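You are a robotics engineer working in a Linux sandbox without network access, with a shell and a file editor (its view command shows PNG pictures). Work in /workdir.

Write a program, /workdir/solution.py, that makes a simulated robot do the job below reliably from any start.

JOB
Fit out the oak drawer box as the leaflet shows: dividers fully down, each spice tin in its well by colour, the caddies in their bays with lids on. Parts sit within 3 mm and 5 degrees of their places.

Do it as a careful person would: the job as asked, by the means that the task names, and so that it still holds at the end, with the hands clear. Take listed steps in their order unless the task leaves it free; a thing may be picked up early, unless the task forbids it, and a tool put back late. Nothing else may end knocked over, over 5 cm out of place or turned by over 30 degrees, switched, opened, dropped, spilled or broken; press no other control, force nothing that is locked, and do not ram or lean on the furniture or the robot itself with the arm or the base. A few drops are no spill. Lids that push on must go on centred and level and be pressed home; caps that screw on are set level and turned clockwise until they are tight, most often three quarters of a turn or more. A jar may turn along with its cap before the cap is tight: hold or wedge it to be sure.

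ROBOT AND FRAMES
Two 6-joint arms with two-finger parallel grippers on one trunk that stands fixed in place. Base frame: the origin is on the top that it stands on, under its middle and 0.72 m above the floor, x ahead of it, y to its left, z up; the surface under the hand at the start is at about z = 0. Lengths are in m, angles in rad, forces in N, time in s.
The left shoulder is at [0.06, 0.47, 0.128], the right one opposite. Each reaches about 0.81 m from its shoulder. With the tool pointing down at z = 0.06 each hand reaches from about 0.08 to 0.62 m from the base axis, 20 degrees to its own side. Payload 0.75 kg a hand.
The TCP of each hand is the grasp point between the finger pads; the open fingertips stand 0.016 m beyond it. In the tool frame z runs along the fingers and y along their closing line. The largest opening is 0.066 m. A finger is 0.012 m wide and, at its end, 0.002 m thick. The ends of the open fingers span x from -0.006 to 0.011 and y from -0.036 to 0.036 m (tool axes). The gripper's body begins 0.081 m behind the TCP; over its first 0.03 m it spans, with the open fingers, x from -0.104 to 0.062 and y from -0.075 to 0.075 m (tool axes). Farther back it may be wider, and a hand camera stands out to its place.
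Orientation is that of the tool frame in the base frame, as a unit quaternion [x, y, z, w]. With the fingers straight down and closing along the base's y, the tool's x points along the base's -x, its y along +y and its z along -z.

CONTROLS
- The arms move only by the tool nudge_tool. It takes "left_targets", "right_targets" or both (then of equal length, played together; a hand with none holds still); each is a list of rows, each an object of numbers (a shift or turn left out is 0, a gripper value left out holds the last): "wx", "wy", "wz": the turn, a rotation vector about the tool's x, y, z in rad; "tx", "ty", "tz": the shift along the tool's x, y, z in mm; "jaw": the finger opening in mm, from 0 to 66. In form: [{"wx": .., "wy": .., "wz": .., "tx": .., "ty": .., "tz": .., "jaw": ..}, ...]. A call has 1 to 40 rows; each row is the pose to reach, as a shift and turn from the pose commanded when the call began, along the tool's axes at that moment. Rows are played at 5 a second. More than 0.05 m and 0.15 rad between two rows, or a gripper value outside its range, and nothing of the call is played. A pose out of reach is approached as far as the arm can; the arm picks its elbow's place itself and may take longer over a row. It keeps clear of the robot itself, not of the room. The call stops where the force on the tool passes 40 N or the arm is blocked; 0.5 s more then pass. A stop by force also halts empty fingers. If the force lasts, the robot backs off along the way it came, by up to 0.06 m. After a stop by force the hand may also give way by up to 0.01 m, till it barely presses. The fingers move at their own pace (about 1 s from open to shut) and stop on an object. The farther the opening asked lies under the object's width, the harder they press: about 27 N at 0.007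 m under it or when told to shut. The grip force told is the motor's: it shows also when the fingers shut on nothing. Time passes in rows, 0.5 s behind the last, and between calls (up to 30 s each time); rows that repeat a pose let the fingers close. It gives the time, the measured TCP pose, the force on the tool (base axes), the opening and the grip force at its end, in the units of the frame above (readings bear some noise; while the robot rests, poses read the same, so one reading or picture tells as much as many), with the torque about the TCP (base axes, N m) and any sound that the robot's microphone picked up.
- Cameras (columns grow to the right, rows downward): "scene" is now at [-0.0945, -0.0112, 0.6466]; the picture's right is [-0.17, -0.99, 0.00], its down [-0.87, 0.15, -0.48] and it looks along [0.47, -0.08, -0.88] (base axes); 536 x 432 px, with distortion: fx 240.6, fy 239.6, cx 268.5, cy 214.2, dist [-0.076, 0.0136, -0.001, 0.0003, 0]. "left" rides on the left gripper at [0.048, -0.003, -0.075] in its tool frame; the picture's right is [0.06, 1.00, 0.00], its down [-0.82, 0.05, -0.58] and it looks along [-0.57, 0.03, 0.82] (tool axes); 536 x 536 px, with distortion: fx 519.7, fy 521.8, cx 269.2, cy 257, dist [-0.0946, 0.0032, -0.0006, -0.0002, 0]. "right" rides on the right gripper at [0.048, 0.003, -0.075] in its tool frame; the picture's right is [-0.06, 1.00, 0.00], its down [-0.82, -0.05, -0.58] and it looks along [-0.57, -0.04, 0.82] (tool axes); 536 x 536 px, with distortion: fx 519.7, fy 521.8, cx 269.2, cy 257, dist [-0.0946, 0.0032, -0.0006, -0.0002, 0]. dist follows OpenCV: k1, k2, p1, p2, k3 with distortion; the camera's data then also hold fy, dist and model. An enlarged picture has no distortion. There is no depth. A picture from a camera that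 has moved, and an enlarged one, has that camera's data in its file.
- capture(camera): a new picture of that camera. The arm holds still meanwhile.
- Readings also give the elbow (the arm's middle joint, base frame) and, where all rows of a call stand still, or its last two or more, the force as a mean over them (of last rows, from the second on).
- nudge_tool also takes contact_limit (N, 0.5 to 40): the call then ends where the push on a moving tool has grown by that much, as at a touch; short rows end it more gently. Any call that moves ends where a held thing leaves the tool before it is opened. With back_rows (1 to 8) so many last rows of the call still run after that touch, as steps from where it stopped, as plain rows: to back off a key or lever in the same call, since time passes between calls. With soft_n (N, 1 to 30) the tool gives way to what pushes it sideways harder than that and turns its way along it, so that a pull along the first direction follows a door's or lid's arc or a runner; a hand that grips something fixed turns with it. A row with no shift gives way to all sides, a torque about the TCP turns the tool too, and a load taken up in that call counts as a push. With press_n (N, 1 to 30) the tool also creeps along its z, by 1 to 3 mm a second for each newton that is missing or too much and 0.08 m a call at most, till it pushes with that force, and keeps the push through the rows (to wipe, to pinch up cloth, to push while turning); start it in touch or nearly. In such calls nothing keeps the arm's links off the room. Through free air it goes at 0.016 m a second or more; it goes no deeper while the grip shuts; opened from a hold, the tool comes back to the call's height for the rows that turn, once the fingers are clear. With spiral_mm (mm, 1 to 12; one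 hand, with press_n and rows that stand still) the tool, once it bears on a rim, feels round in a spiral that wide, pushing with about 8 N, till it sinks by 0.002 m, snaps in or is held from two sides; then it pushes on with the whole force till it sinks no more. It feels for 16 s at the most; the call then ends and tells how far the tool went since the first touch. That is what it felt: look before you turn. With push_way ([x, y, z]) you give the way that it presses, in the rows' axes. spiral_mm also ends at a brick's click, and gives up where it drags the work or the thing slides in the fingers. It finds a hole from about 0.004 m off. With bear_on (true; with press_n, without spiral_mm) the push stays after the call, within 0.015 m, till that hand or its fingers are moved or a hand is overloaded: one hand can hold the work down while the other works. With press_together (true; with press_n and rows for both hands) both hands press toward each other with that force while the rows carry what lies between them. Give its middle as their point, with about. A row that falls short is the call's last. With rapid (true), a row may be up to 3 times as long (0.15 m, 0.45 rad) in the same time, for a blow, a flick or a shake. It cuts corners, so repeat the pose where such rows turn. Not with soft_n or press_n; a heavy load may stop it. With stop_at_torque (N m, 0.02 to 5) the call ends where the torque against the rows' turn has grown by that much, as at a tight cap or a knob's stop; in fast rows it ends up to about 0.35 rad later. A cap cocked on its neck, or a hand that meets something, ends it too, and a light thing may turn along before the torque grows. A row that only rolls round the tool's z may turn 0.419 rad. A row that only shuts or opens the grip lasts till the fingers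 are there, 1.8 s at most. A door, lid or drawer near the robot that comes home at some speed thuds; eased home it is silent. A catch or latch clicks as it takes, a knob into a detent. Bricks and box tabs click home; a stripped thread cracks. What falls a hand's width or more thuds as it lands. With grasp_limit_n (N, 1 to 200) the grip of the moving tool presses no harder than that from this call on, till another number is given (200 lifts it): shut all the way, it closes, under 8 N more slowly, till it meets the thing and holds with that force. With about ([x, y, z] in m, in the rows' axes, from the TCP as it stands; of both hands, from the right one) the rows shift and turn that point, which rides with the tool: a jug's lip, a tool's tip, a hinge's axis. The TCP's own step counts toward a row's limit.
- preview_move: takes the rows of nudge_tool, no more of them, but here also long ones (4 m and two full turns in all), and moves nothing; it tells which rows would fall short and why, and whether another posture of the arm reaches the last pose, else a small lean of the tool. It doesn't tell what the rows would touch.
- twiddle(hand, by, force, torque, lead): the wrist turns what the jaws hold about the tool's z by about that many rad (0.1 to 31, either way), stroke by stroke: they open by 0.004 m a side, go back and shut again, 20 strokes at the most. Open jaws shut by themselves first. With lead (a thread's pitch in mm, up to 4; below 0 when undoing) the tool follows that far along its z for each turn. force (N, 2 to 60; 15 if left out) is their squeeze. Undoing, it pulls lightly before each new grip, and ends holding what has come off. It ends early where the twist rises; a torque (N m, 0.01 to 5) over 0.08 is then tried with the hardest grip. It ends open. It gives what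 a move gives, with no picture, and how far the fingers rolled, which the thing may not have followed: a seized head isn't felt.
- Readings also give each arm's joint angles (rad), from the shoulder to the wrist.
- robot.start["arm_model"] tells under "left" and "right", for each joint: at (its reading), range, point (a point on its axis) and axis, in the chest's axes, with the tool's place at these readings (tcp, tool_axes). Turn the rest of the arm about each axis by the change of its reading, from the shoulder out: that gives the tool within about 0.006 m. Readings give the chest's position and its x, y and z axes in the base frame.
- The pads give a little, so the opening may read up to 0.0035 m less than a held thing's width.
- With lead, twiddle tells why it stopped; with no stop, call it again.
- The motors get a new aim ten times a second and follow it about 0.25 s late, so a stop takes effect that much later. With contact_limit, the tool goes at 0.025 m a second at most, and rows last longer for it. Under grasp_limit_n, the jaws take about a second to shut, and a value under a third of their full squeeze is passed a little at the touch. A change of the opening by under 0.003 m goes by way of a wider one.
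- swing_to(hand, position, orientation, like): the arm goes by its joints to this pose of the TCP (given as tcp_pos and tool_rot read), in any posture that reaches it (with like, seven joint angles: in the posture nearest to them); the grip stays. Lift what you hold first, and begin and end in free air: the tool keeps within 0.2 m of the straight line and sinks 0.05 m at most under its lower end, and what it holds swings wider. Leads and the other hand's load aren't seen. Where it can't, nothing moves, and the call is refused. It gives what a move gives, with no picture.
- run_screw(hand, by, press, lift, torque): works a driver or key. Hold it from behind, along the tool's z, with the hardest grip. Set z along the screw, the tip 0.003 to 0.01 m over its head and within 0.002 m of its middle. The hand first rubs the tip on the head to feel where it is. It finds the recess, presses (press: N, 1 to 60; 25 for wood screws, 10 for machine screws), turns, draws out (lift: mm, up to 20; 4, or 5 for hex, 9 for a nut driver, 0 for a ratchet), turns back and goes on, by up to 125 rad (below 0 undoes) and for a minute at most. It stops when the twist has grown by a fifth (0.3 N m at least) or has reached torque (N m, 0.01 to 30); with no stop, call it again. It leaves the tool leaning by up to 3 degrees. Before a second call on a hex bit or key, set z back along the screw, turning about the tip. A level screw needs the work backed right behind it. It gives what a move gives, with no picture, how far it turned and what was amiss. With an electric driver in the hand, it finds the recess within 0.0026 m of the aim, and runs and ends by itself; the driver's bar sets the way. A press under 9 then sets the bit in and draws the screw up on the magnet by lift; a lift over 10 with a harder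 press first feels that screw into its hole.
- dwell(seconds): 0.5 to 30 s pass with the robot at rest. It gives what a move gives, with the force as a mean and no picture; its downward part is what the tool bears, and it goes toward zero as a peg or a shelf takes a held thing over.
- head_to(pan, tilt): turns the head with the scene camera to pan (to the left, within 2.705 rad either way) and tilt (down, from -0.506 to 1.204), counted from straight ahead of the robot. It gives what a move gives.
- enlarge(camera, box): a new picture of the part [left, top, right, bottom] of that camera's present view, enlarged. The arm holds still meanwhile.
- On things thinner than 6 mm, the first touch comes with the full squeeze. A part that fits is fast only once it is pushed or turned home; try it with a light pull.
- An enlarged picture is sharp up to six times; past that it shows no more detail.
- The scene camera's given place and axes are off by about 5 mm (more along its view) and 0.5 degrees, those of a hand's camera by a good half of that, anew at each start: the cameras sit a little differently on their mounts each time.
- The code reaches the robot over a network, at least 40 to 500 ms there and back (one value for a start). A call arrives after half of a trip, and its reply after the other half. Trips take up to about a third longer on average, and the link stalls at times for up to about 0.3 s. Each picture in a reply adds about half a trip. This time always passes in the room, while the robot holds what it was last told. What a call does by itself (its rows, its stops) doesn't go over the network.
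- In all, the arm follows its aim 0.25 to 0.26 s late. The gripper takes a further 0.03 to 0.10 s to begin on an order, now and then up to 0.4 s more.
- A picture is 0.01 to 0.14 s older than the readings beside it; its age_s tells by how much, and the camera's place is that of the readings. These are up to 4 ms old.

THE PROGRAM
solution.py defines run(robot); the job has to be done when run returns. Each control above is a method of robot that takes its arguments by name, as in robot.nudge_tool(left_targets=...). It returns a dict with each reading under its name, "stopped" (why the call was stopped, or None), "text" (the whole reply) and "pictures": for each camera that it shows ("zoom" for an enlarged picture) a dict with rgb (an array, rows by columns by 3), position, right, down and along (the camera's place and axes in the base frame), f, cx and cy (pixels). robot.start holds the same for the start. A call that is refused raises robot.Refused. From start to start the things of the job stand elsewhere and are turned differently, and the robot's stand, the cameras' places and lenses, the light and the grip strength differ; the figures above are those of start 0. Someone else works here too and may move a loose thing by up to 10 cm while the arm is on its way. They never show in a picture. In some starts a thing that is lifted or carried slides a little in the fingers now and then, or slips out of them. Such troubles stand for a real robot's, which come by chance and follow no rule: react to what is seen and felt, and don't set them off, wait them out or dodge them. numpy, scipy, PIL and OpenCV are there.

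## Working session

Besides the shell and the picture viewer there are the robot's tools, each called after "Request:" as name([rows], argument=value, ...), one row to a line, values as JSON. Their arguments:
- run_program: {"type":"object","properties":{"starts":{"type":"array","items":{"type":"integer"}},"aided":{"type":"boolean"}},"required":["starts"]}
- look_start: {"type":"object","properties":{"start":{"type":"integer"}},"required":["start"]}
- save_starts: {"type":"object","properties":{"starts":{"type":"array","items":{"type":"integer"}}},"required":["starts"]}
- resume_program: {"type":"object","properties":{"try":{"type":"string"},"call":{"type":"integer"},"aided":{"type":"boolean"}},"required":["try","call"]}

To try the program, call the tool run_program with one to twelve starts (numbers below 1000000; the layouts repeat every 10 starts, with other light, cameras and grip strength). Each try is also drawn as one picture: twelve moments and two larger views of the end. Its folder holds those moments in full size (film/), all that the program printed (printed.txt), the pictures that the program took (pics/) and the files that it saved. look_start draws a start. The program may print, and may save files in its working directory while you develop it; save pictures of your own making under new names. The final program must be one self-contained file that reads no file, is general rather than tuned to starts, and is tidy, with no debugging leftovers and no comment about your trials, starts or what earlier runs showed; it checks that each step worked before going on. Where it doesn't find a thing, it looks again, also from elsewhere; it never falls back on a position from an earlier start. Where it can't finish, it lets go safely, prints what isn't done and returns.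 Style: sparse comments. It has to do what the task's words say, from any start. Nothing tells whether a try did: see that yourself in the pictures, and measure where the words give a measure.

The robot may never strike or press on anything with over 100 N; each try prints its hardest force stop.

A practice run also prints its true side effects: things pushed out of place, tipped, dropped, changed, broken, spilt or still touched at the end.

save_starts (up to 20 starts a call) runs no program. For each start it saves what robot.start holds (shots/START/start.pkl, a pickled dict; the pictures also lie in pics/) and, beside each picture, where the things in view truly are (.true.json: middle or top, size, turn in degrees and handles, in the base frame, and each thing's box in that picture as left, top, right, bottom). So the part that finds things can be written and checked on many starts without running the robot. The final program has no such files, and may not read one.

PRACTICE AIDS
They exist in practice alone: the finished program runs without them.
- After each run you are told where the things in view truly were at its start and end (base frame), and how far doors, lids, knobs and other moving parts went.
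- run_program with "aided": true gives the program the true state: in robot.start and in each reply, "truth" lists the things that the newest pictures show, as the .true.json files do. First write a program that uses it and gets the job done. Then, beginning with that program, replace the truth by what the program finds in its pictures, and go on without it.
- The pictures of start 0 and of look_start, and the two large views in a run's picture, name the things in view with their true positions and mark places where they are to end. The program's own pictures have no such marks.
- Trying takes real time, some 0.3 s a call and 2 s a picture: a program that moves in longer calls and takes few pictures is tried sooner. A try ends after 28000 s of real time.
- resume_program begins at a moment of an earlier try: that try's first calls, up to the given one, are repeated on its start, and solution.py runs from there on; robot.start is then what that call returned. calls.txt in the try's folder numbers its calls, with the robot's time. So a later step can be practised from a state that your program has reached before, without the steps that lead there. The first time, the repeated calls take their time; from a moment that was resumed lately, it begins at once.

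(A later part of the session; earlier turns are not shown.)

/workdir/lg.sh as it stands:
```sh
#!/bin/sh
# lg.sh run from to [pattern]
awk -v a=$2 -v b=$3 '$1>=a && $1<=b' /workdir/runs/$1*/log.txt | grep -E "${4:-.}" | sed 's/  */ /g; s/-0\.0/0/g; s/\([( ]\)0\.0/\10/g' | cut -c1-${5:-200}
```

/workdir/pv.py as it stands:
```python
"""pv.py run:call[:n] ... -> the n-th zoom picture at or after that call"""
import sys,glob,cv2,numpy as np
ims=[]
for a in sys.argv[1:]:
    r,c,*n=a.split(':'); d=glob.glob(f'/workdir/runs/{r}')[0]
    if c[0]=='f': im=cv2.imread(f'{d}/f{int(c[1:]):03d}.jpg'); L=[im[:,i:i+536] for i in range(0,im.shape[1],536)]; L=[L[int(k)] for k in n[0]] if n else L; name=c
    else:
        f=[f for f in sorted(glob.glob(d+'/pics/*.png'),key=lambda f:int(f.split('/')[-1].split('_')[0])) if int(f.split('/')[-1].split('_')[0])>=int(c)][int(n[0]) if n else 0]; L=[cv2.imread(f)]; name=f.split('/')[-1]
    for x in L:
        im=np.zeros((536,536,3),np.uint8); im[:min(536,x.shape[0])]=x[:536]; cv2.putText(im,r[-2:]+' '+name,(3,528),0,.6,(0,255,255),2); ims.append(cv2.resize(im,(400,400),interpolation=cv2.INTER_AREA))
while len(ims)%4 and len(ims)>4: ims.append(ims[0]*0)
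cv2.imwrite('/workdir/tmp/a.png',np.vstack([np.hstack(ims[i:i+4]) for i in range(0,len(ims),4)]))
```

Request:
run_program(starts=[90,91,93,94,95,96,97,98], aided=true)

```text
start 90: the program ran to its end; ended at 729 s after 353 calls; force stops 0; side effects: none; picture: runs/025_start90/film.png
truly, at the start (base frame, m): oak drawer box middle [0.354, -0.122, 0.039], turned -89.0 degrees; dark grooved divider middle [0.355, 0.095, 0.026], turned -90.0 degrees; twin slot divider middle [0.355, 0.135, 0.026], turned 0.0 degrees; cross divider middle [0.355, 0.215, 0.026], turned -90.0 degrees; cross divider middle [0.355, 0.175, 0.026], turned -90.0 degrees; dark spice rack middle [0.357, -0.325, 0.011], turned -93.0 degrees; red paprika tin middle [0.45, -0.404, 0.03], turned 2.0 degrees; yellow turmeric tin middle [0.333, -0.6, 0.03], turned -66.0 degrees; green oregano tin middle [0.296, -0.406, 0.03], turned -74.0 degrees; white salt tin middle [0.341, -0.494, 0.03], turned -102.0 degrees; black pepper tin middle [0.17, -0.37, 0.03], turned 48.0 degrees; oak caddy middle [0.242, 0.369, 0.027], turned -13.0 degrees; caddy lid middle [0.444, -0.494, 0.013], turned -30.0 degrees; oak caddy middle [0.566, 0.234, 0.027], turned 29.0 degrees; caddy lid middle [0.464, -0.672, 0.013], turned -179.0 degrees; oak caddy middle [0.537, 0.418, 0.027], turned 115.0 degrees
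truly, at the end (base frame, m): oak drawer box middle [0.354, -0.122, 0.039], turned -89.0 degrees; dark grooved divider middle [0.33, -0.189, 0.03], turned -89.0 degrees; twin slot divider middle [0.352, -0.088, 0.03], turned -89.0 degrees; cross divider middle [0.329, -0.122, 0.03], turned -89.0 degrees; cross divider middle [0.328, -0.056, 0.03], turned -89.0 degrees; dark spice rack middle [0.33, -0.221, 0.021], turned -89.0 degrees; red paprika tin middle [0.45, -0.404, 0.03], turned 2.0 degrees; yellow turmeric tin middle [0.333, -0.6, 0.03], turned -66.0 degrees; green oregano tin middle [0.296, -0.406, 0.03], turned -74.0 degrees; white salt tin middle [0.341, -0.494, 0.03], turned -102.0 degrees; black pepper tin middle [0.17, -0.37, 0.03], turned 48.0 degrees; oak caddy middle [0.242, 0.369, 0.027], turned -13.0 degrees; caddy lid middle [0.444, -0.494, 0.013], turned -30.0 degrees; oak caddy middle [0.566, 0.234, 0.027], turned 29.0 degrees; caddy lid middle [0.464, -0.672, 0.013], turned -179.0 degrees; oak caddy middle [0.537, 0.418, 0.027], turned 115.0 degrees
twin divider: let go for practice
cross divider 1: let go for practice
cross divider 2: let go for practice
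()).throw(_Cap('enough')) if t.name==UNTIL else None)
                                    ~~~~~~~~~~~~~~~~~~~~~^^^^^^^^^^^^^^^^
  File "solution.py", line 2502, in <genexpr>
    _wrap(Job,'complete',lambda j,t:(_ for _ in ()).throw(_Cap('enough')) if t.name==UNTIL else None)
<run_path>._Cap: enough

real 1102 robot 729 pics 170 calls 353

start 91: the program ran to its end; ended at 1227 s after 532 calls; force stops 5, the hardest at 49 N; side effects: none; picture: runs/025_start91/film.png
truly, at the start (base frame, m): oak drawer box middle [0.271, -0.119, 0.039], turned -96.0 degrees; dark grooved divider middle [0.355, 0.095, 0.026], turned -90.0 degrees; twin slot divider middle [0.355, 0.135, 0.026], turned 0.0 degrees; cross divider middle [0.355, 0.215, 0.026], turned -90.0 degrees; cross divider middle [0.355, 0.175, 0.026], turned -90.0 degrees; dark spice rack middle [0.306, -0.348, 0.011], turned -89.0 degrees; red paprika tin middle [0.486, -0.405, 0.03], turned -108.0 degrees; yellow turmeric tin middle [0.238, -0.501, 0.03], turned 2.0 degrees; green oregano tin middle [0.412, -0.439, 0.03], turned -97.0 degrees; white salt tin middle [0.335, -0.496, 0.03], turned -2.0 degrees; black pepper tin middle [0.274, -0.438, 0.03], turned -89.0 degrees; oak caddy middle [0.375, 0.451, 0.027], turned -73.0 degrees; caddy lid middle [0.441, -0.51, 0.013], turned -92.0 degrees; oak caddy middle [0.445, 0.344, 0.027], turned 125.0 degrees; caddy lid middle [0.381, -0.612, 0.013], turned -108.0 degrees; oak caddy middle [0.258, 0.414, 0.027], turned 14.0 degrees
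truly, at the end (base frame, m): oak drawer box middle [0.269, -0.123, 0.039], turned -96.0 degrees; dark grooved divider middle [0.238, -0.186, 0.03], turned -96.0 degrees; twin slot divider middle [0.161, -0.551, 0.004], turned -75.0 degrees; cross divider middle [0.355, 0.215, 0.026], turned -90.0 degrees; cross divider middle [0.355, 0.175, 0.026], turned -90.0 degrees; dark spice rack middle [0.306, -0.348, 0.011], turned -89.0 degrees; red paprika tin middle [0.486, -0.405, 0.03], turned -108.0 degrees; yellow turmeric tin middle [0.243, -0.488, 0.03], turned 6.0 degrees; green oregano tin middle [0.412, -0.439, 0.03], turned -97.0 degrees; white salt tin middle [0.335, -0.496, 0.03], turned -2.0 degrees; black pepper tin middle [0.274, -0.438, 0.03], turned -89.0 degrees; oak caddy middle [0.375, 0.451, 0.027], turned -73.0 degrees; caddy lid middle [0.441, -0.51, 0.013], turned -92.0 degrees; oak caddy middle [0.445, 0.344, 0.027], turned 125.0 degrees; caddy lid middle [0.381, -0.612, 0.013], turned -108.0 degrees; oak caddy middle [0.258, 0.414, 0.027], turned 14.0 degrees
dark divider: let go for practice
dark divider: no way to grip it
twin divider: stopped in row 8 (right hand): the force on the tool passed its limit at 47 N (the readings are from after the stop)
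twin divider: stopped in row 7 (right hand): the force on the tool passed its limit at 49 N (the readings are from after the stop)
twin divider: stopped in row 8 (right hand): the force on the tool passed its limit at 49 N (the readings are from after the stop)
twin divider: stopped in row 7 (right hand): the force on the tool passed its limit at 45 N (the readings are from after the stop)
twin divider: stopped in row 6 (right hand): the force on the tool passed its limit at 45 N (the readings are from after the stop)
twin divider: it has left the fingers
twin divider: it has left the fingers
Not done: twin divider, cross divider 1, cross divider 2, rack, black tin, white tin, green tin, yellow tin, red tin, caddy 1, caddy 2, caddy 3, lid 1, lid 2, lid 3
real 1623 robot 1162 pics 255 calls 532

start 93: the program ran to its end; ended at 1044 s after 340 calls; force stops 0; side effects: none; picture: runs/025_start93/film.png
truly, at the start (base frame, m): oak drawer box middle [0.342, -0.032, 0.039], turned -92.0 degrees; dark grooved divider middle [0.355, 0.195, 0.026], turned -90.0 degrees; twin slot divider middle [0.355, 0.235, 0.026], turned 0.0 degrees; cross divider middle [0.355, 0.315, 0.026], turned -90.0 degrees; cross divider middle [0.355, 0.275, 0.026], turned -90.0 degrees; dark spice rack middle [0.342, -0.234, 0.011], turned -90.0 degrees; red paprika tin middle [0.477, -0.386, 0.03], turned -110.0 degrees; yellow turmeric tin middle [0.228, -0.407, 0.03], turned 118.0 degrees; green oregano tin middle [0.407, -0.343, 0.03], turned 69.0 degrees; white salt tin middle [0.385, -0.441, 0.03], turned 127.0 degrees; black pepper tin middle [0.309, -0.345, 0.03], turned -121.0 degrees; oak caddy middle [0.349, 0.391, 0.027], turned 137.0 degrees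; caddy lid middle [0.466, -0.478, 0.013], turned 168.0 degrees; oak caddy middle [0.235, 0.513, 0.027], turned 178.0 degrees; caddy lid middle [0.484, -0.584, 0.013], turned 87.0 degrees; oak caddy middle [0.393, 0.53, 0.027], turned -166.0 degrees
truly, at the end (base frame, m): oak drawer box middle [0.342, -0.036, 0.039], turned -92.0 degrees; dark grooved divider middle [0.315, -0.101, 0.03], turned -92.0 degrees; twin slot divider middle [0.342, -0.002, 0.03], turned -92.0 degrees; cross divider middle [0.366, 0.129, 0.006], turned 87.0 degrees; cross divider middle [0.32, 0.031, 0.03], turned -92.0 degrees; dark spice rack middle [0.342, -0.234, 0.011], turned -90.0 degrees; red paprika tin middle [0.477, -0.386, 0.03], turned -110.0 degrees; yellow turmeric tin middle [0.228, -0.407, 0.03], turned 118.0 degrees; green oregano tin middle [0.407, -0.343, 0.03], turned 69.0 degrees; white salt tin middle [0.385, -0.441, 0.03], turned 127.0 degrees; black pepper tin middle [0.309, -0.345, 0.03], turned -121.0 degrees; oak caddy middle [0.349, 0.391, 0.027], turned 137.0 degrees; caddy lid middle [0.466, -0.478, 0.013], turned 168.0 degrees; oak caddy middle [0.235, 0.513, 0.027], turned 178.0 degrees; caddy lid middle [0.484, -0.584, 0.013], turned 87.0 degrees; oak caddy middle [0.393, 0.53, 0.027], turned -166.0 degrees
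dark divider: let go for practice
dark divider: no way to grip it
twin divider: let go for practice
twin divider: no way to grip it
cross divider 2: let go for practice
cross divider 2: no way to grip it
cross divider 2: no way to grip it
cross divider 2: no way to get at it
cross divider 2: no way to get at it
Not done: cross divider 2, rack, black tin, white tin, green tin, yellow tin, red tin, caddy 1, caddy 2, caddy 3, lid 1, lid 2, lid 3
real 1468 robot 915 pics 184 calls 340

start 94: the program ran to its end; ended at 753 s after 217 calls; force stops 0; side effects: none; picture: runs/025_start94/film.png
truly, at the start (base frame, m): oak drawer box middle [0.314, -0.133, 0.039], turned -1.0 degrees; dark grooved divider middle [0.355, 0.095, 0.026], turned -90.0 degrees; twin slot divider middle [0.355, 0.135, 0.026], turned 0.0 degrees; cross divider middle [0.355, 0.215, 0.026], turned -90.0 degrees; cross divider middle [0.355, 0.175, 0.026], turned -90.0 degrees; dark spice rack middle [0.355, -0.335, 0.011], turned -90.0 degrees; red paprika tin middle [0.394, -0.416, 0.03], turned -173.0 degrees; yellow turmeric tin middle [0.117, -0.355, 0.03], turned -90.0 degrees; green oregano tin middle [0.228, -0.444, 0.03], turned 81.0 degrees; white salt tin middle [0.302, -0.556, 0.03], turned 68.0 degrees; black pepper tin middle [0.187, -0.376, 0.03], turned -43.0 degrees; oak caddy middle [0.56, 0.291, 0.027], turned -136.0 degrees; caddy lid middle [0.448, -0.486, 0.013], turned -86.0 degrees; oak caddy middle [0.406, 0.321, 0.027], turned 55.0 degrees; caddy lid middle [0.438, -0.621, 0.013], turned -91.0 degrees; oak caddy middle [0.203, 0.381, 0.027], turned 146.0 degrees
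truly, at the end (base frame, m): oak drawer box middle [0.314, -0.133, 0.039], turned -1.0 degrees; dark grooved divider middle [0.38, -0.16, 0.03], turned -1.0 degrees; twin slot divider middle [0.358, 0.165, 0.037], turned 0.0 degrees; cross divider middle [0.355, 0.215, 0.026], turned -90.0 degrees; cross divider middle [0.355, 0.177, 0.026], turned -90.0 degrees; dark spice rack middle [0.355, -0.335, 0.011], turned -90.0 degrees; red paprika tin middle [0.394, -0.416, 0.03], turned -173.0 degrees; yellow turmeric tin middle [0.117, -0.355, 0.03], turned -90.0 degrees; green oregano tin middle [0.228, -0.444, 0.03], turned 81.0 degrees; white salt tin middle [0.302, -0.556, 0.03], turned 68.0 degrees; black pepper tin middle [0.187, -0.376, 0.03], turned -43.0 degrees; oak caddy middle [0.56, 0.291, 0.027], turned -136.0 degrees; caddy lid middle [0.448, -0.486, 0.013], turned -86.0 degrees; oak caddy middle [0.406, 0.321, 0.027], turned 55.0 degrees; caddy lid middle [0.438, -0.621, 0.013], turned -91.0 degrees; oak caddy middle [0.203, 0.381, 0.027], turned 146.0 degrees
dark divider: let go for practice
dark divider: no way to grip it
twin divider: let go for practice
twin divider: no way to grip it
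twin divider: no way to grip it
twin divider: no way to grip it
twin divider: no way to grip it
Not done: twin divider, cross divider 1, cross divider 2, rack, black tin, white tin, green tin, yellow tin, red tin, caddy 1, caddy 2, caddy 3, lid 1, lid 2, lid 3
real 1225 robot 753 pics 119 calls 217

start 95: the program ran to its end; ended at 848 s after 327 calls; force stops 0; side effects: none; picture: runs/025_start95/film.png
truly, at the start (base frame, m): oak drawer box middle [0.302, -0.105, 0.039], turned -170.0 degrees; dark grooved divider middle [0.355, 0.095, 0.026], turned -90.0 degrees; twin slot divider middle [0.355, 0.135, 0.026], turned 0.0 degrees; cross divider middle [0.355, 0.215, 0.026], turned -90.0 degrees; cross divider middle [0.355, 0.175, 0.026], turned -90.0 degrees; dark spice rack middle [0.35, -0.344, 0.011], turned -93.0 degrees; red paprika tin middle [0.468, -0.417, 0.03], turned -93.0 degrees; yellow turmeric tin middle [0.266, -0.548, 0.03], turned 158.0 degrees; green oregano tin middle [0.374, -0.424, 0.03], turned -86.0 degrees; white salt tin middle [0.301, -0.459, 0.03], turned 88.0 degrees; black pepper tin middle [0.102, -0.349, 0.03], turned 144.0 degrees; oak caddy middle [0.53, 0.43, 0.027], turned 40.0 degrees; caddy lid middle [0.424, -0.513, 0.013], turned -82.0 degrees; oak caddy middle [0.491, 0.308, 0.027], turned -68.0 degrees; caddy lid middle [0.458, -0.629, 0.013], turned 165.0 degrees; oak caddy middle [0.219, 0.342, 0.027], turned 70.0 degrees
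truly, at the end (base frame, m): oak drawer box middle [0.302, -0.105, 0.039], turned -170.0 degrees; dark grooved divider middle [0.232, -0.092, 0.03], turned -170.0 degrees; twin slot divider middle [0.335, -0.097, 0.03], turned -170.0 degrees; cross divider middle [0.363, -0.068, 0.03], turned -170.0 degrees; cross divider middle [0.298, -0.08, 0.03], turned -170.0 degrees; dark spice rack middle [0.2, -0.098, 0.021], turned -170.0 degrees; red paprika tin middle [0.468, -0.417, 0.03], turned -93.0 degrees; yellow turmeric tin middle [0.266, -0.548, 0.03], turned 158.0 degrees; green oregano tin middle [0.374, -0.424, 0.03], turned -86.0 degrees; white salt tin middle [0.301, -0.459, 0.03], turned 88.0 degrees; black pepper tin middle [0.102, -0.349, 0.03], turned 144.0 degrees; oak caddy middle [0.53, 0.43, 0.027], turned 40.0 degrees; caddy lid middle [0.424, -0.513, 0.013], turned -82.0 degrees; oak caddy middle [0.491, 0.308, 0.027], turned -68.0 degrees; caddy lid middle [0.458, -0.629, 0.013], turned 165.0 degrees; oak caddy middle [0.219, 0.342, 0.027], turned 70.0 degrees
twin divider: let go for practice
cross divider 1: let go for practice
cross divider 2: let go for practice
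()).throw(_Cap('enough')) if t.name==UNTIL else None)
                                    ~~~~~~~~~~~~~~~~~~~~~^^^^^^^^^^^^^^^^
  File "solution.py", line 2502, in <genexpr>
    _wrap(Job,'complete',lambda j,t:(_ for _ in ()).throw(_Cap('enough')) if t.name==UNTIL else None)
<run_path>._Cap: enough

real 1096 robot 846 pics 158 calls 327

start 96: the program ran to its end; ended at 335 s after 119 calls; force stops 0; side effects: none; picture: runs/025_start96/film.png
truly, at the start (base frame, m): oak drawer box middle [0.265, -0.12, 0.039], turned -90.0 degrees; dark grooved divider middle [0.255, 0.095, 0.026], turned -90.0 degrees; twin slot divider middle [0.255, 0.135, 0.026], turned 0.0 degrees; cross divider middle [0.255, 0.215, 0.026], turned -90.0 degrees; cross divider middle [0.255, 0.175, 0.026], turned -90.0 degrees; dark spice rack middle [0.18, -0.324, 0.011], turned -94.0 degrees; red paprika tin middle [0.368, -0.344, 0.03], turned -88.0 degrees; yellow turmeric tin middle [0.191, -0.516, 0.03], turned 123.0 degrees; green oregano tin middle [0.21, -0.42, 0.03], turned 9.0 degrees; white salt tin middle [0.273, -0.557, 0.03], turned 149.0 degrees; black pepper tin middle [0.018, -0.315, 0.03], turned 109.0 degrees; oak caddy middle [0.059, 0.246, 0.027], turned -118.0 degrees; caddy lid middle [0.305, -0.436, 0.013], turned -59.0 degrees; oak caddy middle [0.44, 0.315, 0.027], turned -66.0 degrees; caddy lid middle [0.37, -0.608, 0.013], turned -158.0 degrees; oak caddy middle [0.27, 0.29, 0.027], turned 119.0 degrees
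truly, at the end (base frame, m): oak drawer box middle [0.265, -0.12, 0.039], turned -90.0 degrees; dark grooved divider middle [0.255, 0.053, 0.013], turned -89.0 degrees; twin slot divider middle [0.255, 0.135, 0.026], turned 0.0 degrees; cross divider middle [0.255, 0.215, 0.026], turned -90.0 degrees; cross divider middle [0.255, 0.175, 0.026], turned -90.0 degrees; dark spice rack middle [0.18, -0.324, 0.011], turned -94.0 degrees; red paprika tin middle [0.368, -0.344, 0.03], turned -88.0 degrees; yellow turmeric tin middle [0.191, -0.516, 0.03], turned 123.0 degrees; green oregano tin middle [0.21, -0.42, 0.03], turned 9.0 degrees; white salt tin middle [0.273, -0.557, 0.03], turned 149.0 degrees; black pepper tin middle [0.018, -0.315, 0.03], turned 109.0 degrees; oak caddy middle [0.059, 0.246, 0.027], turned -118.0 degrees; caddy lid middle [0.305, -0.436, 0.013], turned -59.0 degrees; oak caddy middle [0.44, 0.315, 0.027], turned -66.0 degrees; caddy lid middle [0.37, -0.608, 0.013], turned -158.0 degrees; oak caddy middle [0.27, 0.29, 0.027], turned 119.0 degrees
dark divider: let go for practice
dark divider: no way to grip it
dark divider: no way to get at it
dark divider: no way to get at it
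dark divider: no way to get at it
Not done: dark divider, twin divider, cross divider 1, cross divider 2, rack, black tin, white tin, green tin, yellow tin, red tin, caddy 1, caddy 2, caddy 3, lid 1, lid 2, lid 3
real 820 robot 189 pics 80 calls 119

start 97: the program ran to its end; ended at 1945 s after 893 calls; force stops 0; side effects: od cross1 is still touched; picture: runs/025_start97/film.png
truly, at the start (base frame, m): oak drawer box middle [0.337, -0.098, 0.039], turned -92.0 degrees; dark grooved divider middle [0.355, 0.095, 0.026], turned -90.0 degrees; twin slot divider middle [0.355, 0.135, 0.026], turned 0.0 degrees; cross divider middle [0.355, 0.215, 0.026], turned -90.0 degrees; cross divider middle [0.355, 0.175, 0.026], turned -90.0 degrees; dark spice rack middle [0.3, -0.311, 0.012], turned -88.0 degrees; red paprika tin middle [0.46, -0.351, 0.03], turned -119.0 degrees; yellow turmeric tin middle [0.218, -0.517, 0.03], turned -23.0 degrees; green oregano tin middle [0.386, -0.387, 0.03], turned -72.0 degrees; white salt tin middle [0.358, -0.478, 0.03], turned -145.0 degrees; black pepper tin middle [0.29, -0.492, 0.03], turned 109.0 degrees; oak caddy middle [0.288, 0.284, 0.027], turned -103.0 degrees; caddy lid middle [0.468, -0.48, 0.013], turned -73.0 degrees; oak caddy middle [0.541, 0.354, 0.027], turned 19.0 degrees; caddy lid middle [0.316, -0.63, 0.013], turned -168.0 degrees; oak caddy middle [0.308, 0.445, 0.027], turned 31.0 degrees
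truly, at the end (base frame, m): oak drawer box middle [0.337, -0.098, 0.039], turned -92.0 degrees; dark grooved divider middle [0.31, -0.164, 0.03], turned -92.0 degrees; twin slot divider middle [0.338, -0.063, 0.03], turned -92.0 degrees; cross divider middle [0.355, 0.215, 0.026], turned -90.0 degrees; cross divider middle [0.313, -0.097, 0.049], turned 88.0 degrees; dark spice rack middle [0.3, -0.311, 0.012], turned -88.0 degrees; red paprika tin middle [0.46, -0.351, 0.03], turned -119.0 degrees; yellow turmeric tin middle [0.218, -0.517, 0.03], turned -23.0 degrees; green oregano tin middle [0.386, -0.387, 0.03], turned -72.0 degrees; white salt tin middle [0.358, -0.478, 0.03], turned -145.0 degrees; black pepper tin middle [0.29, -0.492, 0.03], turned 109.0 degrees; oak caddy middle [0.288, 0.284, 0.027], turned -103.0 degrees; caddy lid middle [0.468, -0.48, 0.013], turned -73.0 degrees; oak caddy middle [0.541, 0.354, 0.027], turned 19.0 degrees; caddy lid middle [0.316, -0.63, 0.013], turned -168.0 degrees; oak caddy middle [0.308, 0.445, 0.027], turned 31.0 degrees
dark divider: let go for practice
dark divider: no way to grip it
dark divider: no way to grip it
dark divider: no way to grip it
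cross divider 1: let go for practice
cross divider 1: it lies another way up
cross divider 1: no way to get at it
cross divider 1: it did not go in
cross divider 1: it did not go in
cross divider 1: it did not go in
cross divider 1: it did not go in
cross divider 1: it did not go in
cross divider 1: it did not go in
cross divider 1: it did not go in
cross divider 1: it did not go in
cross divider 1: it did not go in
right arm: out of the right arm's reach
Not done: cross divider 1, cross divider 2, rack, black tin, white tin, green tin, yellow tin, red tin, caddy 1, caddy 2, caddy 3, lid 1, lid 2, lid 3
real 2404 robot 1943 pics 415 calls 893

start 98: the program ran to its end; ended at 374 s after 130 calls; force stops 0; side effects: none; picture: runs/025_start98/film.png
truly, at the start (base frame, m): oak drawer box middle [0.349, -0.123, 0.039], turned 174.0 degrees; dark grooved divider middle [0.355, 0.095, 0.026], turned -90.0 degrees; twin slot divider middle [0.355, 0.135, 0.026], turned 0.0 degrees; cross divider middle [0.355, 0.215, 0.026], turned -90.0 degrees; cross divider middle [0.355, 0.175, 0.026], turned -90.0 degrees; dark spice rack middle [0.347, -0.35, 0.011], turned -89.0 degrees; red paprika tin middle [0.443, -0.423, 0.03], turned -104.0 degrees; yellow turmeric tin middle [0.162, -0.36, 0.03], turned -43.0 degrees; green oregano tin middle [0.368, -0.456, 0.03], turned -85.0 degrees; white salt tin middle [0.326, -0.566, 0.03], turned 139.0 degrees; black pepper tin middle [0.249, -0.481, 0.03], turned 9.0 degrees; oak caddy middle [0.085, 0.297, 0.027], turned 6.0 degrees; caddy lid middle [0.423, -0.549, 0.013], turned 158.0 degrees; oak caddy middle [0.598, 0.25, 0.027], turned 44.0 degrees; caddy lid middle [0.452, -0.672, 0.013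], turned 155.0 degrees; oak caddy middle [0.455, 0.314, 0.027], turned 5.0 degrees
truly, at the end (base frame, m): oak drawer box middle [0.35, -0.125, 0.039], turned 174.0 degrees; dark grooved divider middle [0.388, 0.048, 0.014], turned 180.0 degrees; twin slot divider middle [0.355, 0.135, 0.026], turned 0.0 degrees; cross divider middle [0.355, 0.215, 0.026], turned -90.0 degrees; cross divider middle [0.355, 0.175, 0.026], turned -90.0 degrees; dark spice rack middle [0.347, -0.35, 0.011], turned -89.0 degrees; red paprika tin middle [0.443, -0.423, 0.03], turned -104.0 degrees; yellow turmeric tin middle [0.162, -0.36, 0.03], turned -43.0 degrees; green oregano tin middle [0.368, -0.456, 0.03], turned -85.0 degrees; white salt tin middle [0.326, -0.566, 0.03], turned 139.0 degrees; black pepper tin middle [0.249, -0.481, 0.03], turned 9.0 degrees; oak caddy middle [0.085, 0.297, 0.027], turned 6.0 degrees; caddy lid middle [0.423, -0.549, 0.013], turned 158.0 degrees; oak caddy middle [0.598, 0.25, 0.027], turned 44.0 degrees; caddy lid middle [0.452, -0.672, 0.013], turned 155.0 degrees; oak caddy middle [0.455, 0.314, 0.027], turned 5.0 degrees
dark divider: let go for practice
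dark divider: no way to grip it
dark divider: no way to get at it
dark divider: no way to get at it
dark divider: no way to get at it
Not done: dark divider, twin divider, cross divider 1, cross divider 2, rack, black tin, white tin, green tin, yellow tin, red tin, caddy 1, caddy 2, caddy 3, lid 1, lid 2, lid 3
real 871 robot 224 pics 89 calls 130
```

```bash
cd /workdir; ./lg.sh 025_start91 0 9999 'PLAN|TROUBLE|CHECK' 130 | head -12; n=$(grep -m1 "PLAN twin" runs/025_start91/log.txt | awk '{print $1}'); m=$(grep -m1 "TROUBLE twin" runs/025_start91/log.txt | awk '{print $1}'); ./lg.sh 025_start91 $n $m 'MEAS|STAGE|fit' 215 | head -40
```

```text
 52 PLAN dark divider L(0,-28,15|10) (360 0 105)180 R(0,46,15|30) cost 5.0 4.0s real 102 robot 92
 61 TROUBLE dark divider Dropped('let go for practice') ['(332 96 124)', '(241 -470 270)']
 74 PLAN STROKE left (362 105 44) (-0 -25 0)
 79 TROUBLE dark divider Stuck('no way to grip it') ['(241 471 270)', '(240 -469 270)']
 93 PLAN dark divider L(-3,0,20|0) (300 0 105)60 R(0,46,15|10) cost 4.5 6.8s real 482 robot 210
 139 CHECK dark divider True off(0.3 0.4 0)(0 0 0) est-true(0.8 1.2 0)
 139 PLAN twin divider L(0,-12,15|-10) cost 1.7 2.4s real 583 robot 355
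 184 CHECK twin divider False off(5.8 0.2 20.6)(0.4 -12.2 -0.3) est-true(0.8 0.5 0)
 184 PLAN twin divider R(0,0,15|-0) cost 0.4 4.1s real 702 robot 442
 208 TROUBLE twin divider Trouble('stopped in row 8 (right hand): the force on the tool passed its limit at 47 N (the readings are
 213 PLAN twin divider R(0,-0,20|-1) cost 0.4 0s real 753 robot 495
 237 TROUBLE twin divider Trouble('stopped in row 7 (right hand): the force on the tool passed its limit at 49 N (the readings are
 139 fit 75 dark (0.4 -0.1 -0.2)(-0.1 -0.3 -0.3)[97:72 137:89 77:94 q60] box(0 0)(0)[556:90 496:92 491:89 q65] left(0.3 0 0)(0 0 0) right(0.3 -0.1 -0.1)(0.1 0 -0.1) 1.8s
 143 fit 76 twin (0.2 0.2 0.1)(0 0 0)[165:99 q68] left(0.2 -0.2 -1.4)(0 -0.3 -0.1) cross(-0.1 0 0.1)(0 0 0.1)[160:83 q58] cross(-0.2 -0.1 -0.1)(0 0 0.3)[69:72 q49] caddy(0 0 0)(0 0 0)[0:0 q0] 0.5s
 151 fit 77 left(-0.3 -1.0 -1.1)(0.2 0.3 0) right(-0.1 -0.1 -0.3)(0 0 0) twin (-1.5 0.3 -0.3)(-0.8 -0.1 -0.1)[160:89 109:94 112:96 q60] box(0 0.1)(0)[36:94 296:83 589:90 q63] 2.2s
 151 MEAS off(4.5 0.1 69.0)(0.7 -0.1 -0.1) est-true(-0.2 -0.1 0)
 155 STAGE 54 0,0 ok off(1.9 0.5 49.9)(0.1 -0.2 0.1) 
 161 fit 78 left(-0.1 -0.2 0.1)(0.1 0 -0.1) right(0.1 0.2 -0.2)(0 0 0) twin (-0.3 -0.1 0.4)(0.4 -0.5 0)[161:91 102:92 118:96 q60] box(0 0.2)(0)[25:100 224:79 534:88 q63] 1.4s
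 161 MEAS off(-0.1 -0.6 36.2)(-0.1 -0.9 -0.3) est-true(-0.2 0 0.2)
 161 STAGE 40 0,0 ok off(-0.1 -0.6 36.2)(-0.1 -0.9 -0.3) 
 166 fit 79 left(-0.2 0.6 0.1)(0 0 0) right(-0.2 0 -0.1)(0 0 0) twin (-1.0 -0.3 -4.0)(0.1 -3.7 0.1)[154:51 107:47 112:78 q36] box(0.1 0)(0)[4:100 216:76 520:86 q61] 3.9s
 166 fit 80 left(-0.5 -0.2 -0.2)(0 0 0) right(-0.2 0 -0.1)(0 0 0) twin (3.5 -0.2 -11.4)(0.4 0.7 0)[154:92 102:92 121:80 q58] box(0 0)(0)[4:100 211:79 513:86 q62] 5.3s
 166 MEAS off(0 0 34.8)(0.8 -1.7 -0.3) est-true(0.7 0.3 -0.2)
 166 STAGE 0 0,0 BLOCKED
 171 fit 81 left(0 0 0.1)(0 0.1 0.1) right(-0.3 0 0.2)(0 0 0) twin (0.7 -0.4 -1.8)(0.1 2.1 0.2)[150:59 101:43 118:65 q33] box(0 -0.1)(0)[0:0 213:77 523:90 q64] 2.9s
 171 fit 82 left(-0.2 -0.2 0.1)(0 0 0) right(-0.1 0 0.1)(0 0 0) twin (3.1 -0.3 -12.6)(0.5 0.1 -0.1)[147:89 99:92 125:82 q59] box(0 -0.1)(0)[0:0 205:80 522:90 q64] 6.8s
 171 MEAS off(0.1 -0.2 34.0)(0.5 -2.2 -0.3) est-true(0.6 0.3 0)
 171 STAGE 0 0,0 BLOCKED
 176 fit 83 left(0.5 0.1 -0.4)(0 0.1 0.1) right(-0.2 -0.1 -0.2)(0 0 0) twin (1.9 -0.9 0.2)(1.2 -0.5 0.1)[218:56 95:39 102:69 q35] box(0 -0.1)(0)[0:0 215:83 437:89 q66] 4.9s
 176 fit 84 left(0.3 0 -0.5)(-0.1 0 0.1) right(-0.2 -0.2 -0.1)(0 0 0) twin (-1.8 -0.6 -7.2)(1.2 -10.3 -0.1)[196:82 99:82 107:87 q57] box(-0.1 -0.1)(0)[0:0 216:82 438:89 q66] 4.5s
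 176 MEAS off(5.7 -0.3 20.4)(-0.5 -12.1 -0.4) est-true(0.8 0.4 -0.1)
 176 STAGE 0 0,0 BLOCKED
 184 fit 85 twin (-0.2 0.2 -0.2)(0.8 -0.1 0.1)[145:86 93:91 123:84 q57] box(0.1 0)(0)[485:90 490:95 513:88 q67] left(0.1 0.2 0.3)(0 0 0) right(0.2 0.1 0.1)(0 0 0) 2.2s
 188 fit 86 twin (0 0.1 0)(0 0 0.1)[209:96 q60] right(0.2 -0.3 -1.1)(-0.1 0 0) rack(0 0 0)(0 0 0)[0:0 q0] cross(0 0 0)(0 0 0)[0:0 q0] cross(0 0 0)(0 0 0)[0:0 q0] 0.7s
 196 fit 87 right(-0.1 0.5 -0.4)(0 0 -0.1) left(-0.1 0.2 0.2)(0 0 0) twin (0.2 -0.1 2.8)(0.3 0.6 0)[214:88 118:89 81:75 q55] box(-0.1 0)(0)[47:96 313:84 469:94 q64] 2.8s
 196 MEAS off(0.4 0.3 65.1)(0.3 -0.7 0) est-true(0.6 -0.3 1.1)
 199 STAGE 54 0,0 ok off(1.4 -0.4 46.6)(-0.1 -0.1 0) 
 207 fit 88 right(0 -0.2 0.4)(0 0 0) left(0 -0.1 0.1)(0 0 0) twin (0.2 -0.5 0.7)(0.6 0.6 0)[218:78 115:90 73:93 q58] box(0 0.1)(0)[46:96 242:73 476:94 q63] 1.9s
 207 MEAS off(-0.3 1.1 36.5)(0.7 -0.7 -0.1) est-true(0.8 0.5 0.5)
 207 STAGE 40 0,0 ok off(-0.3 1.1 36.5)(0.7 -0.7 -0.1) 
```

```bash
cd /workdir && cat > crop.py <<'EOF'
"""crop.py run:fit:view:u,v,size ... raw crops"""
import sys,pickle,cv2,numpy as np
ims=[]
for a in sys.argv[1:]:
    r,n,v,*c=a.split(':'); d=pickle.load(open(f'/workdir/runs/{r}/f{int(n):03d}.pkl','rb'))[1][int(v)]
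    x=cv2.imdecode(d['png'],1)[...,::-1]; im=np.zeros((536,536,3),np.uint8); im[:len(x)]=x
    if c: u,v_,s=map(int,c[0].split(',')); im=cv2.getRectSubPix(im,(s,s),(u,v_))
    im=cv2.resize(im,(400,400),interpolation=cv2.INTER_CUBIC); im=(255*(im/255.)**.7).astype(np.uint8); cv2.putText(im,a[-12:],(3,394),0,.5,(0,255,255),1); ims.append(im)
while len(ims)%4 and len(ims)>4: ims.append(ims[0]*0)
cv2.imwrite('/workdir/tmp/a.png',np.vstack([np.hstack(ims[i:i+4]) for i in range(0,len(ims),4)]))
EOF
./lg.sh 025_start91 61 139 'fit|REFRESH|MEAS' 125 | cut -c1-125 | grep -v SEARCH | tail -32; python pv.py 025_start91:f75 025_start91:f85:0
```

```text
 87 fit 49 dark (0 0 0)(-0.4 0 0)[101:45 105:67 100:42 q27] 0.3s
 87 fit 50 dark (0 0 0)(0 0 0)[111:96 60:95 47:72 q59] 0.2s
 87 fit 51 dark (0 0 0)(0 0 0)[111:96 60:95 47:72 q59] 0.2s
 87 fit 52 dark (0 0 0)(0 0 0)[111:96 60:95 47:72 q59] 0.2s
 87 fit 53 dark (0.4 0 0)(-0.3 0 0)[105:63 85:73 15:73 q48] 0.2s
 87 fit 54 dark (0 0 0)(0 0 0)[111:96 60:95 47:72 q59] 0.2s
 87 fit 55 dark (0 0 0)(0 0 0)[109:71 94:63 109:36 q34] 0.2s
 90 fit 56 left(-0.1 -0.2 -0.1)(0 0 0) right(0.2 0.3 -0.2)(0 0 0) twin (0.1 0 0)(0 0 0)[87:87 100:92 94:95 q67] cross(0 0 0)(
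 90 fit 57 dark (0.3 0 0)(0 0.1 0)[110:62 133:50 0:0 q33] 0.3s
 90 fit 58 dark (-0.8 0 0)(0 0 0)[70:47 110:73 0:0 q44] 0.2s
 90 fit 59 dark (0.2 0 0)(0 0 0)[100:62 88:57 53:60 q37] 0.2s
 90 fit 60 dark (0.1 0 0.2)(-0.2 0.2 0)[90:67 86:57 39:64 q40] 0.2s
 90 fit 61 dark (0.1 0 0.1)(-0.8 0 0)[68:76 89:42 1:0 q47] 0.2s
 93 fit 62 dark (0.1 0 -0.2)(0.3 0 0)[151:93 80:94 63:79 q63] left(0.2 0 0.1)(0 0 0) right(-0.1 -0.2 0.2)(0 0 0) twin (-0.1 0
 93 fit 63 dark (0.1 0 0)(0.3 0 0)[166:86 91:88 65:78 q57] left(0.2 0 0.1)(0 0 0) right(-0.1 -0.2 0.2)(0 0 0) twin (-0.1 0 0)
 93 fit 64 dark (0.1 0 0)(0.3 0 0)[151:93 79:97 62:74 q63] left(0.1 0 0.1)(0 0 0) right(-0.1 -0.2 0.2)(0 0 0) twin (-0.1 0 0)
 93 fit 65 dark (0.1 0 -0.2)(0.3 0 0)[167:84 93:81 64:77 q57] left(0.2 0 0.1)(0 0 0) right(-0.1 -0.2 0.1)(0 0 0) twin (-0.1 0
 93 REFRESH (363.9 104.9 21.8)(70.2 -69.5 69.4) missing [] 
 99 fit 66 dark (-0.1 0 0.4)(-0.2 0 0)[118:97 144:96 q64] left(0 -0.2 -1.8)(-0.2 0 0) twin (0 0 0.1)(0 0 0.1)[134:78 110:91 q
 99 fit 67 dark (-0.1 0.1 0.5)(-0.2 0 0)[118:98 160:87 q60] left(0 -0.2 -1.8)(-0.2 0 0) twin (0 0 0.1)(0 0 0.1)[134:80 110:91
 99 fit 68 dark (-0.1 0.1 0.5)(-0.2 0 0)[119:99 144:95 q64] left(0 -0.2 -1.8)(-0.2 0 0) twin (0 0 0.1)(0 0 0.1)[134:79 110:92
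 99 fit 69 dark (-0.1 0.1 0.5)(-0.2 0 0)[154:75 159:87 q52] left(0.1 -0.1 -1.8)(-0.2 0 0) twin (0 0 0.1)(0 0 0.1)[134:78 110:
 99 fit 70 dark (0 0 0)(0 0 0)[118:97 143:97 q64] left(0 -0.2 -1.8)(-0.2 0 0) twin (0 0 0.1)(0 0 0)[134:78 110:91 q54] cross(
 110 fit 71 left(-1.1 -0.6 0.4)(0.1 0.2 0.1) right(0.8 -1.1 0.8)(0.1 0.1 -0.1) dark (-1.3 0.1 -0.5)(-0.8 0.1 -0.4)[106:98 79:
 110 MEAS 
 122 fit 72 right(0.1 0.5 0.5)(0.1 -0.1 -0.1) left(0 -0.2 0.1)(0.1 0 0) dark (0.8 -0.4 0.1)(1.1 0.1 0.4)[161:81 84:81 156:70 
 122 MEAS off(-0.3 0.4 74.1)(2.2 -0.9 -0.6) est-true(-0.1 0.3 0.1)
 128 fit 73 right(-0.6 0.2 0.8)(0.1 0 0.1) left(0.1 0.1 0.4)(0 0 0) dark (-1.1 -0.1 0.8)(0 0.1 -0.1)[164:85 86:86 151:75 q54]
 128 MEAS off(-0.2 -0.2 45.7)(1.2 0.3 0) est-true(-0.7 1.0 -0.3)
 132 fit 74 right(0.1 -0.6 -1.0)(0 0 0.2) left(0.1 0.3 -0.3)(-0.1 0 0) dark (0.4 0.6 -1.2)(-0.6 -0.2 -0.2)[187:79 76:80 135:8
 132 MEAS off(-0.4 0 0.2)(0.1 0.8 0.1) est-true(-0.6 0.6 0.2)
 139 fit 75 dark (0.4 -0.1 -0.2)(-0.1 -0.3 -0.3)[97:72 137:89 77:94 q60] box(0 0)(0)[556:90 496:92 491:89 q65] left(0.3 0 0)(
```

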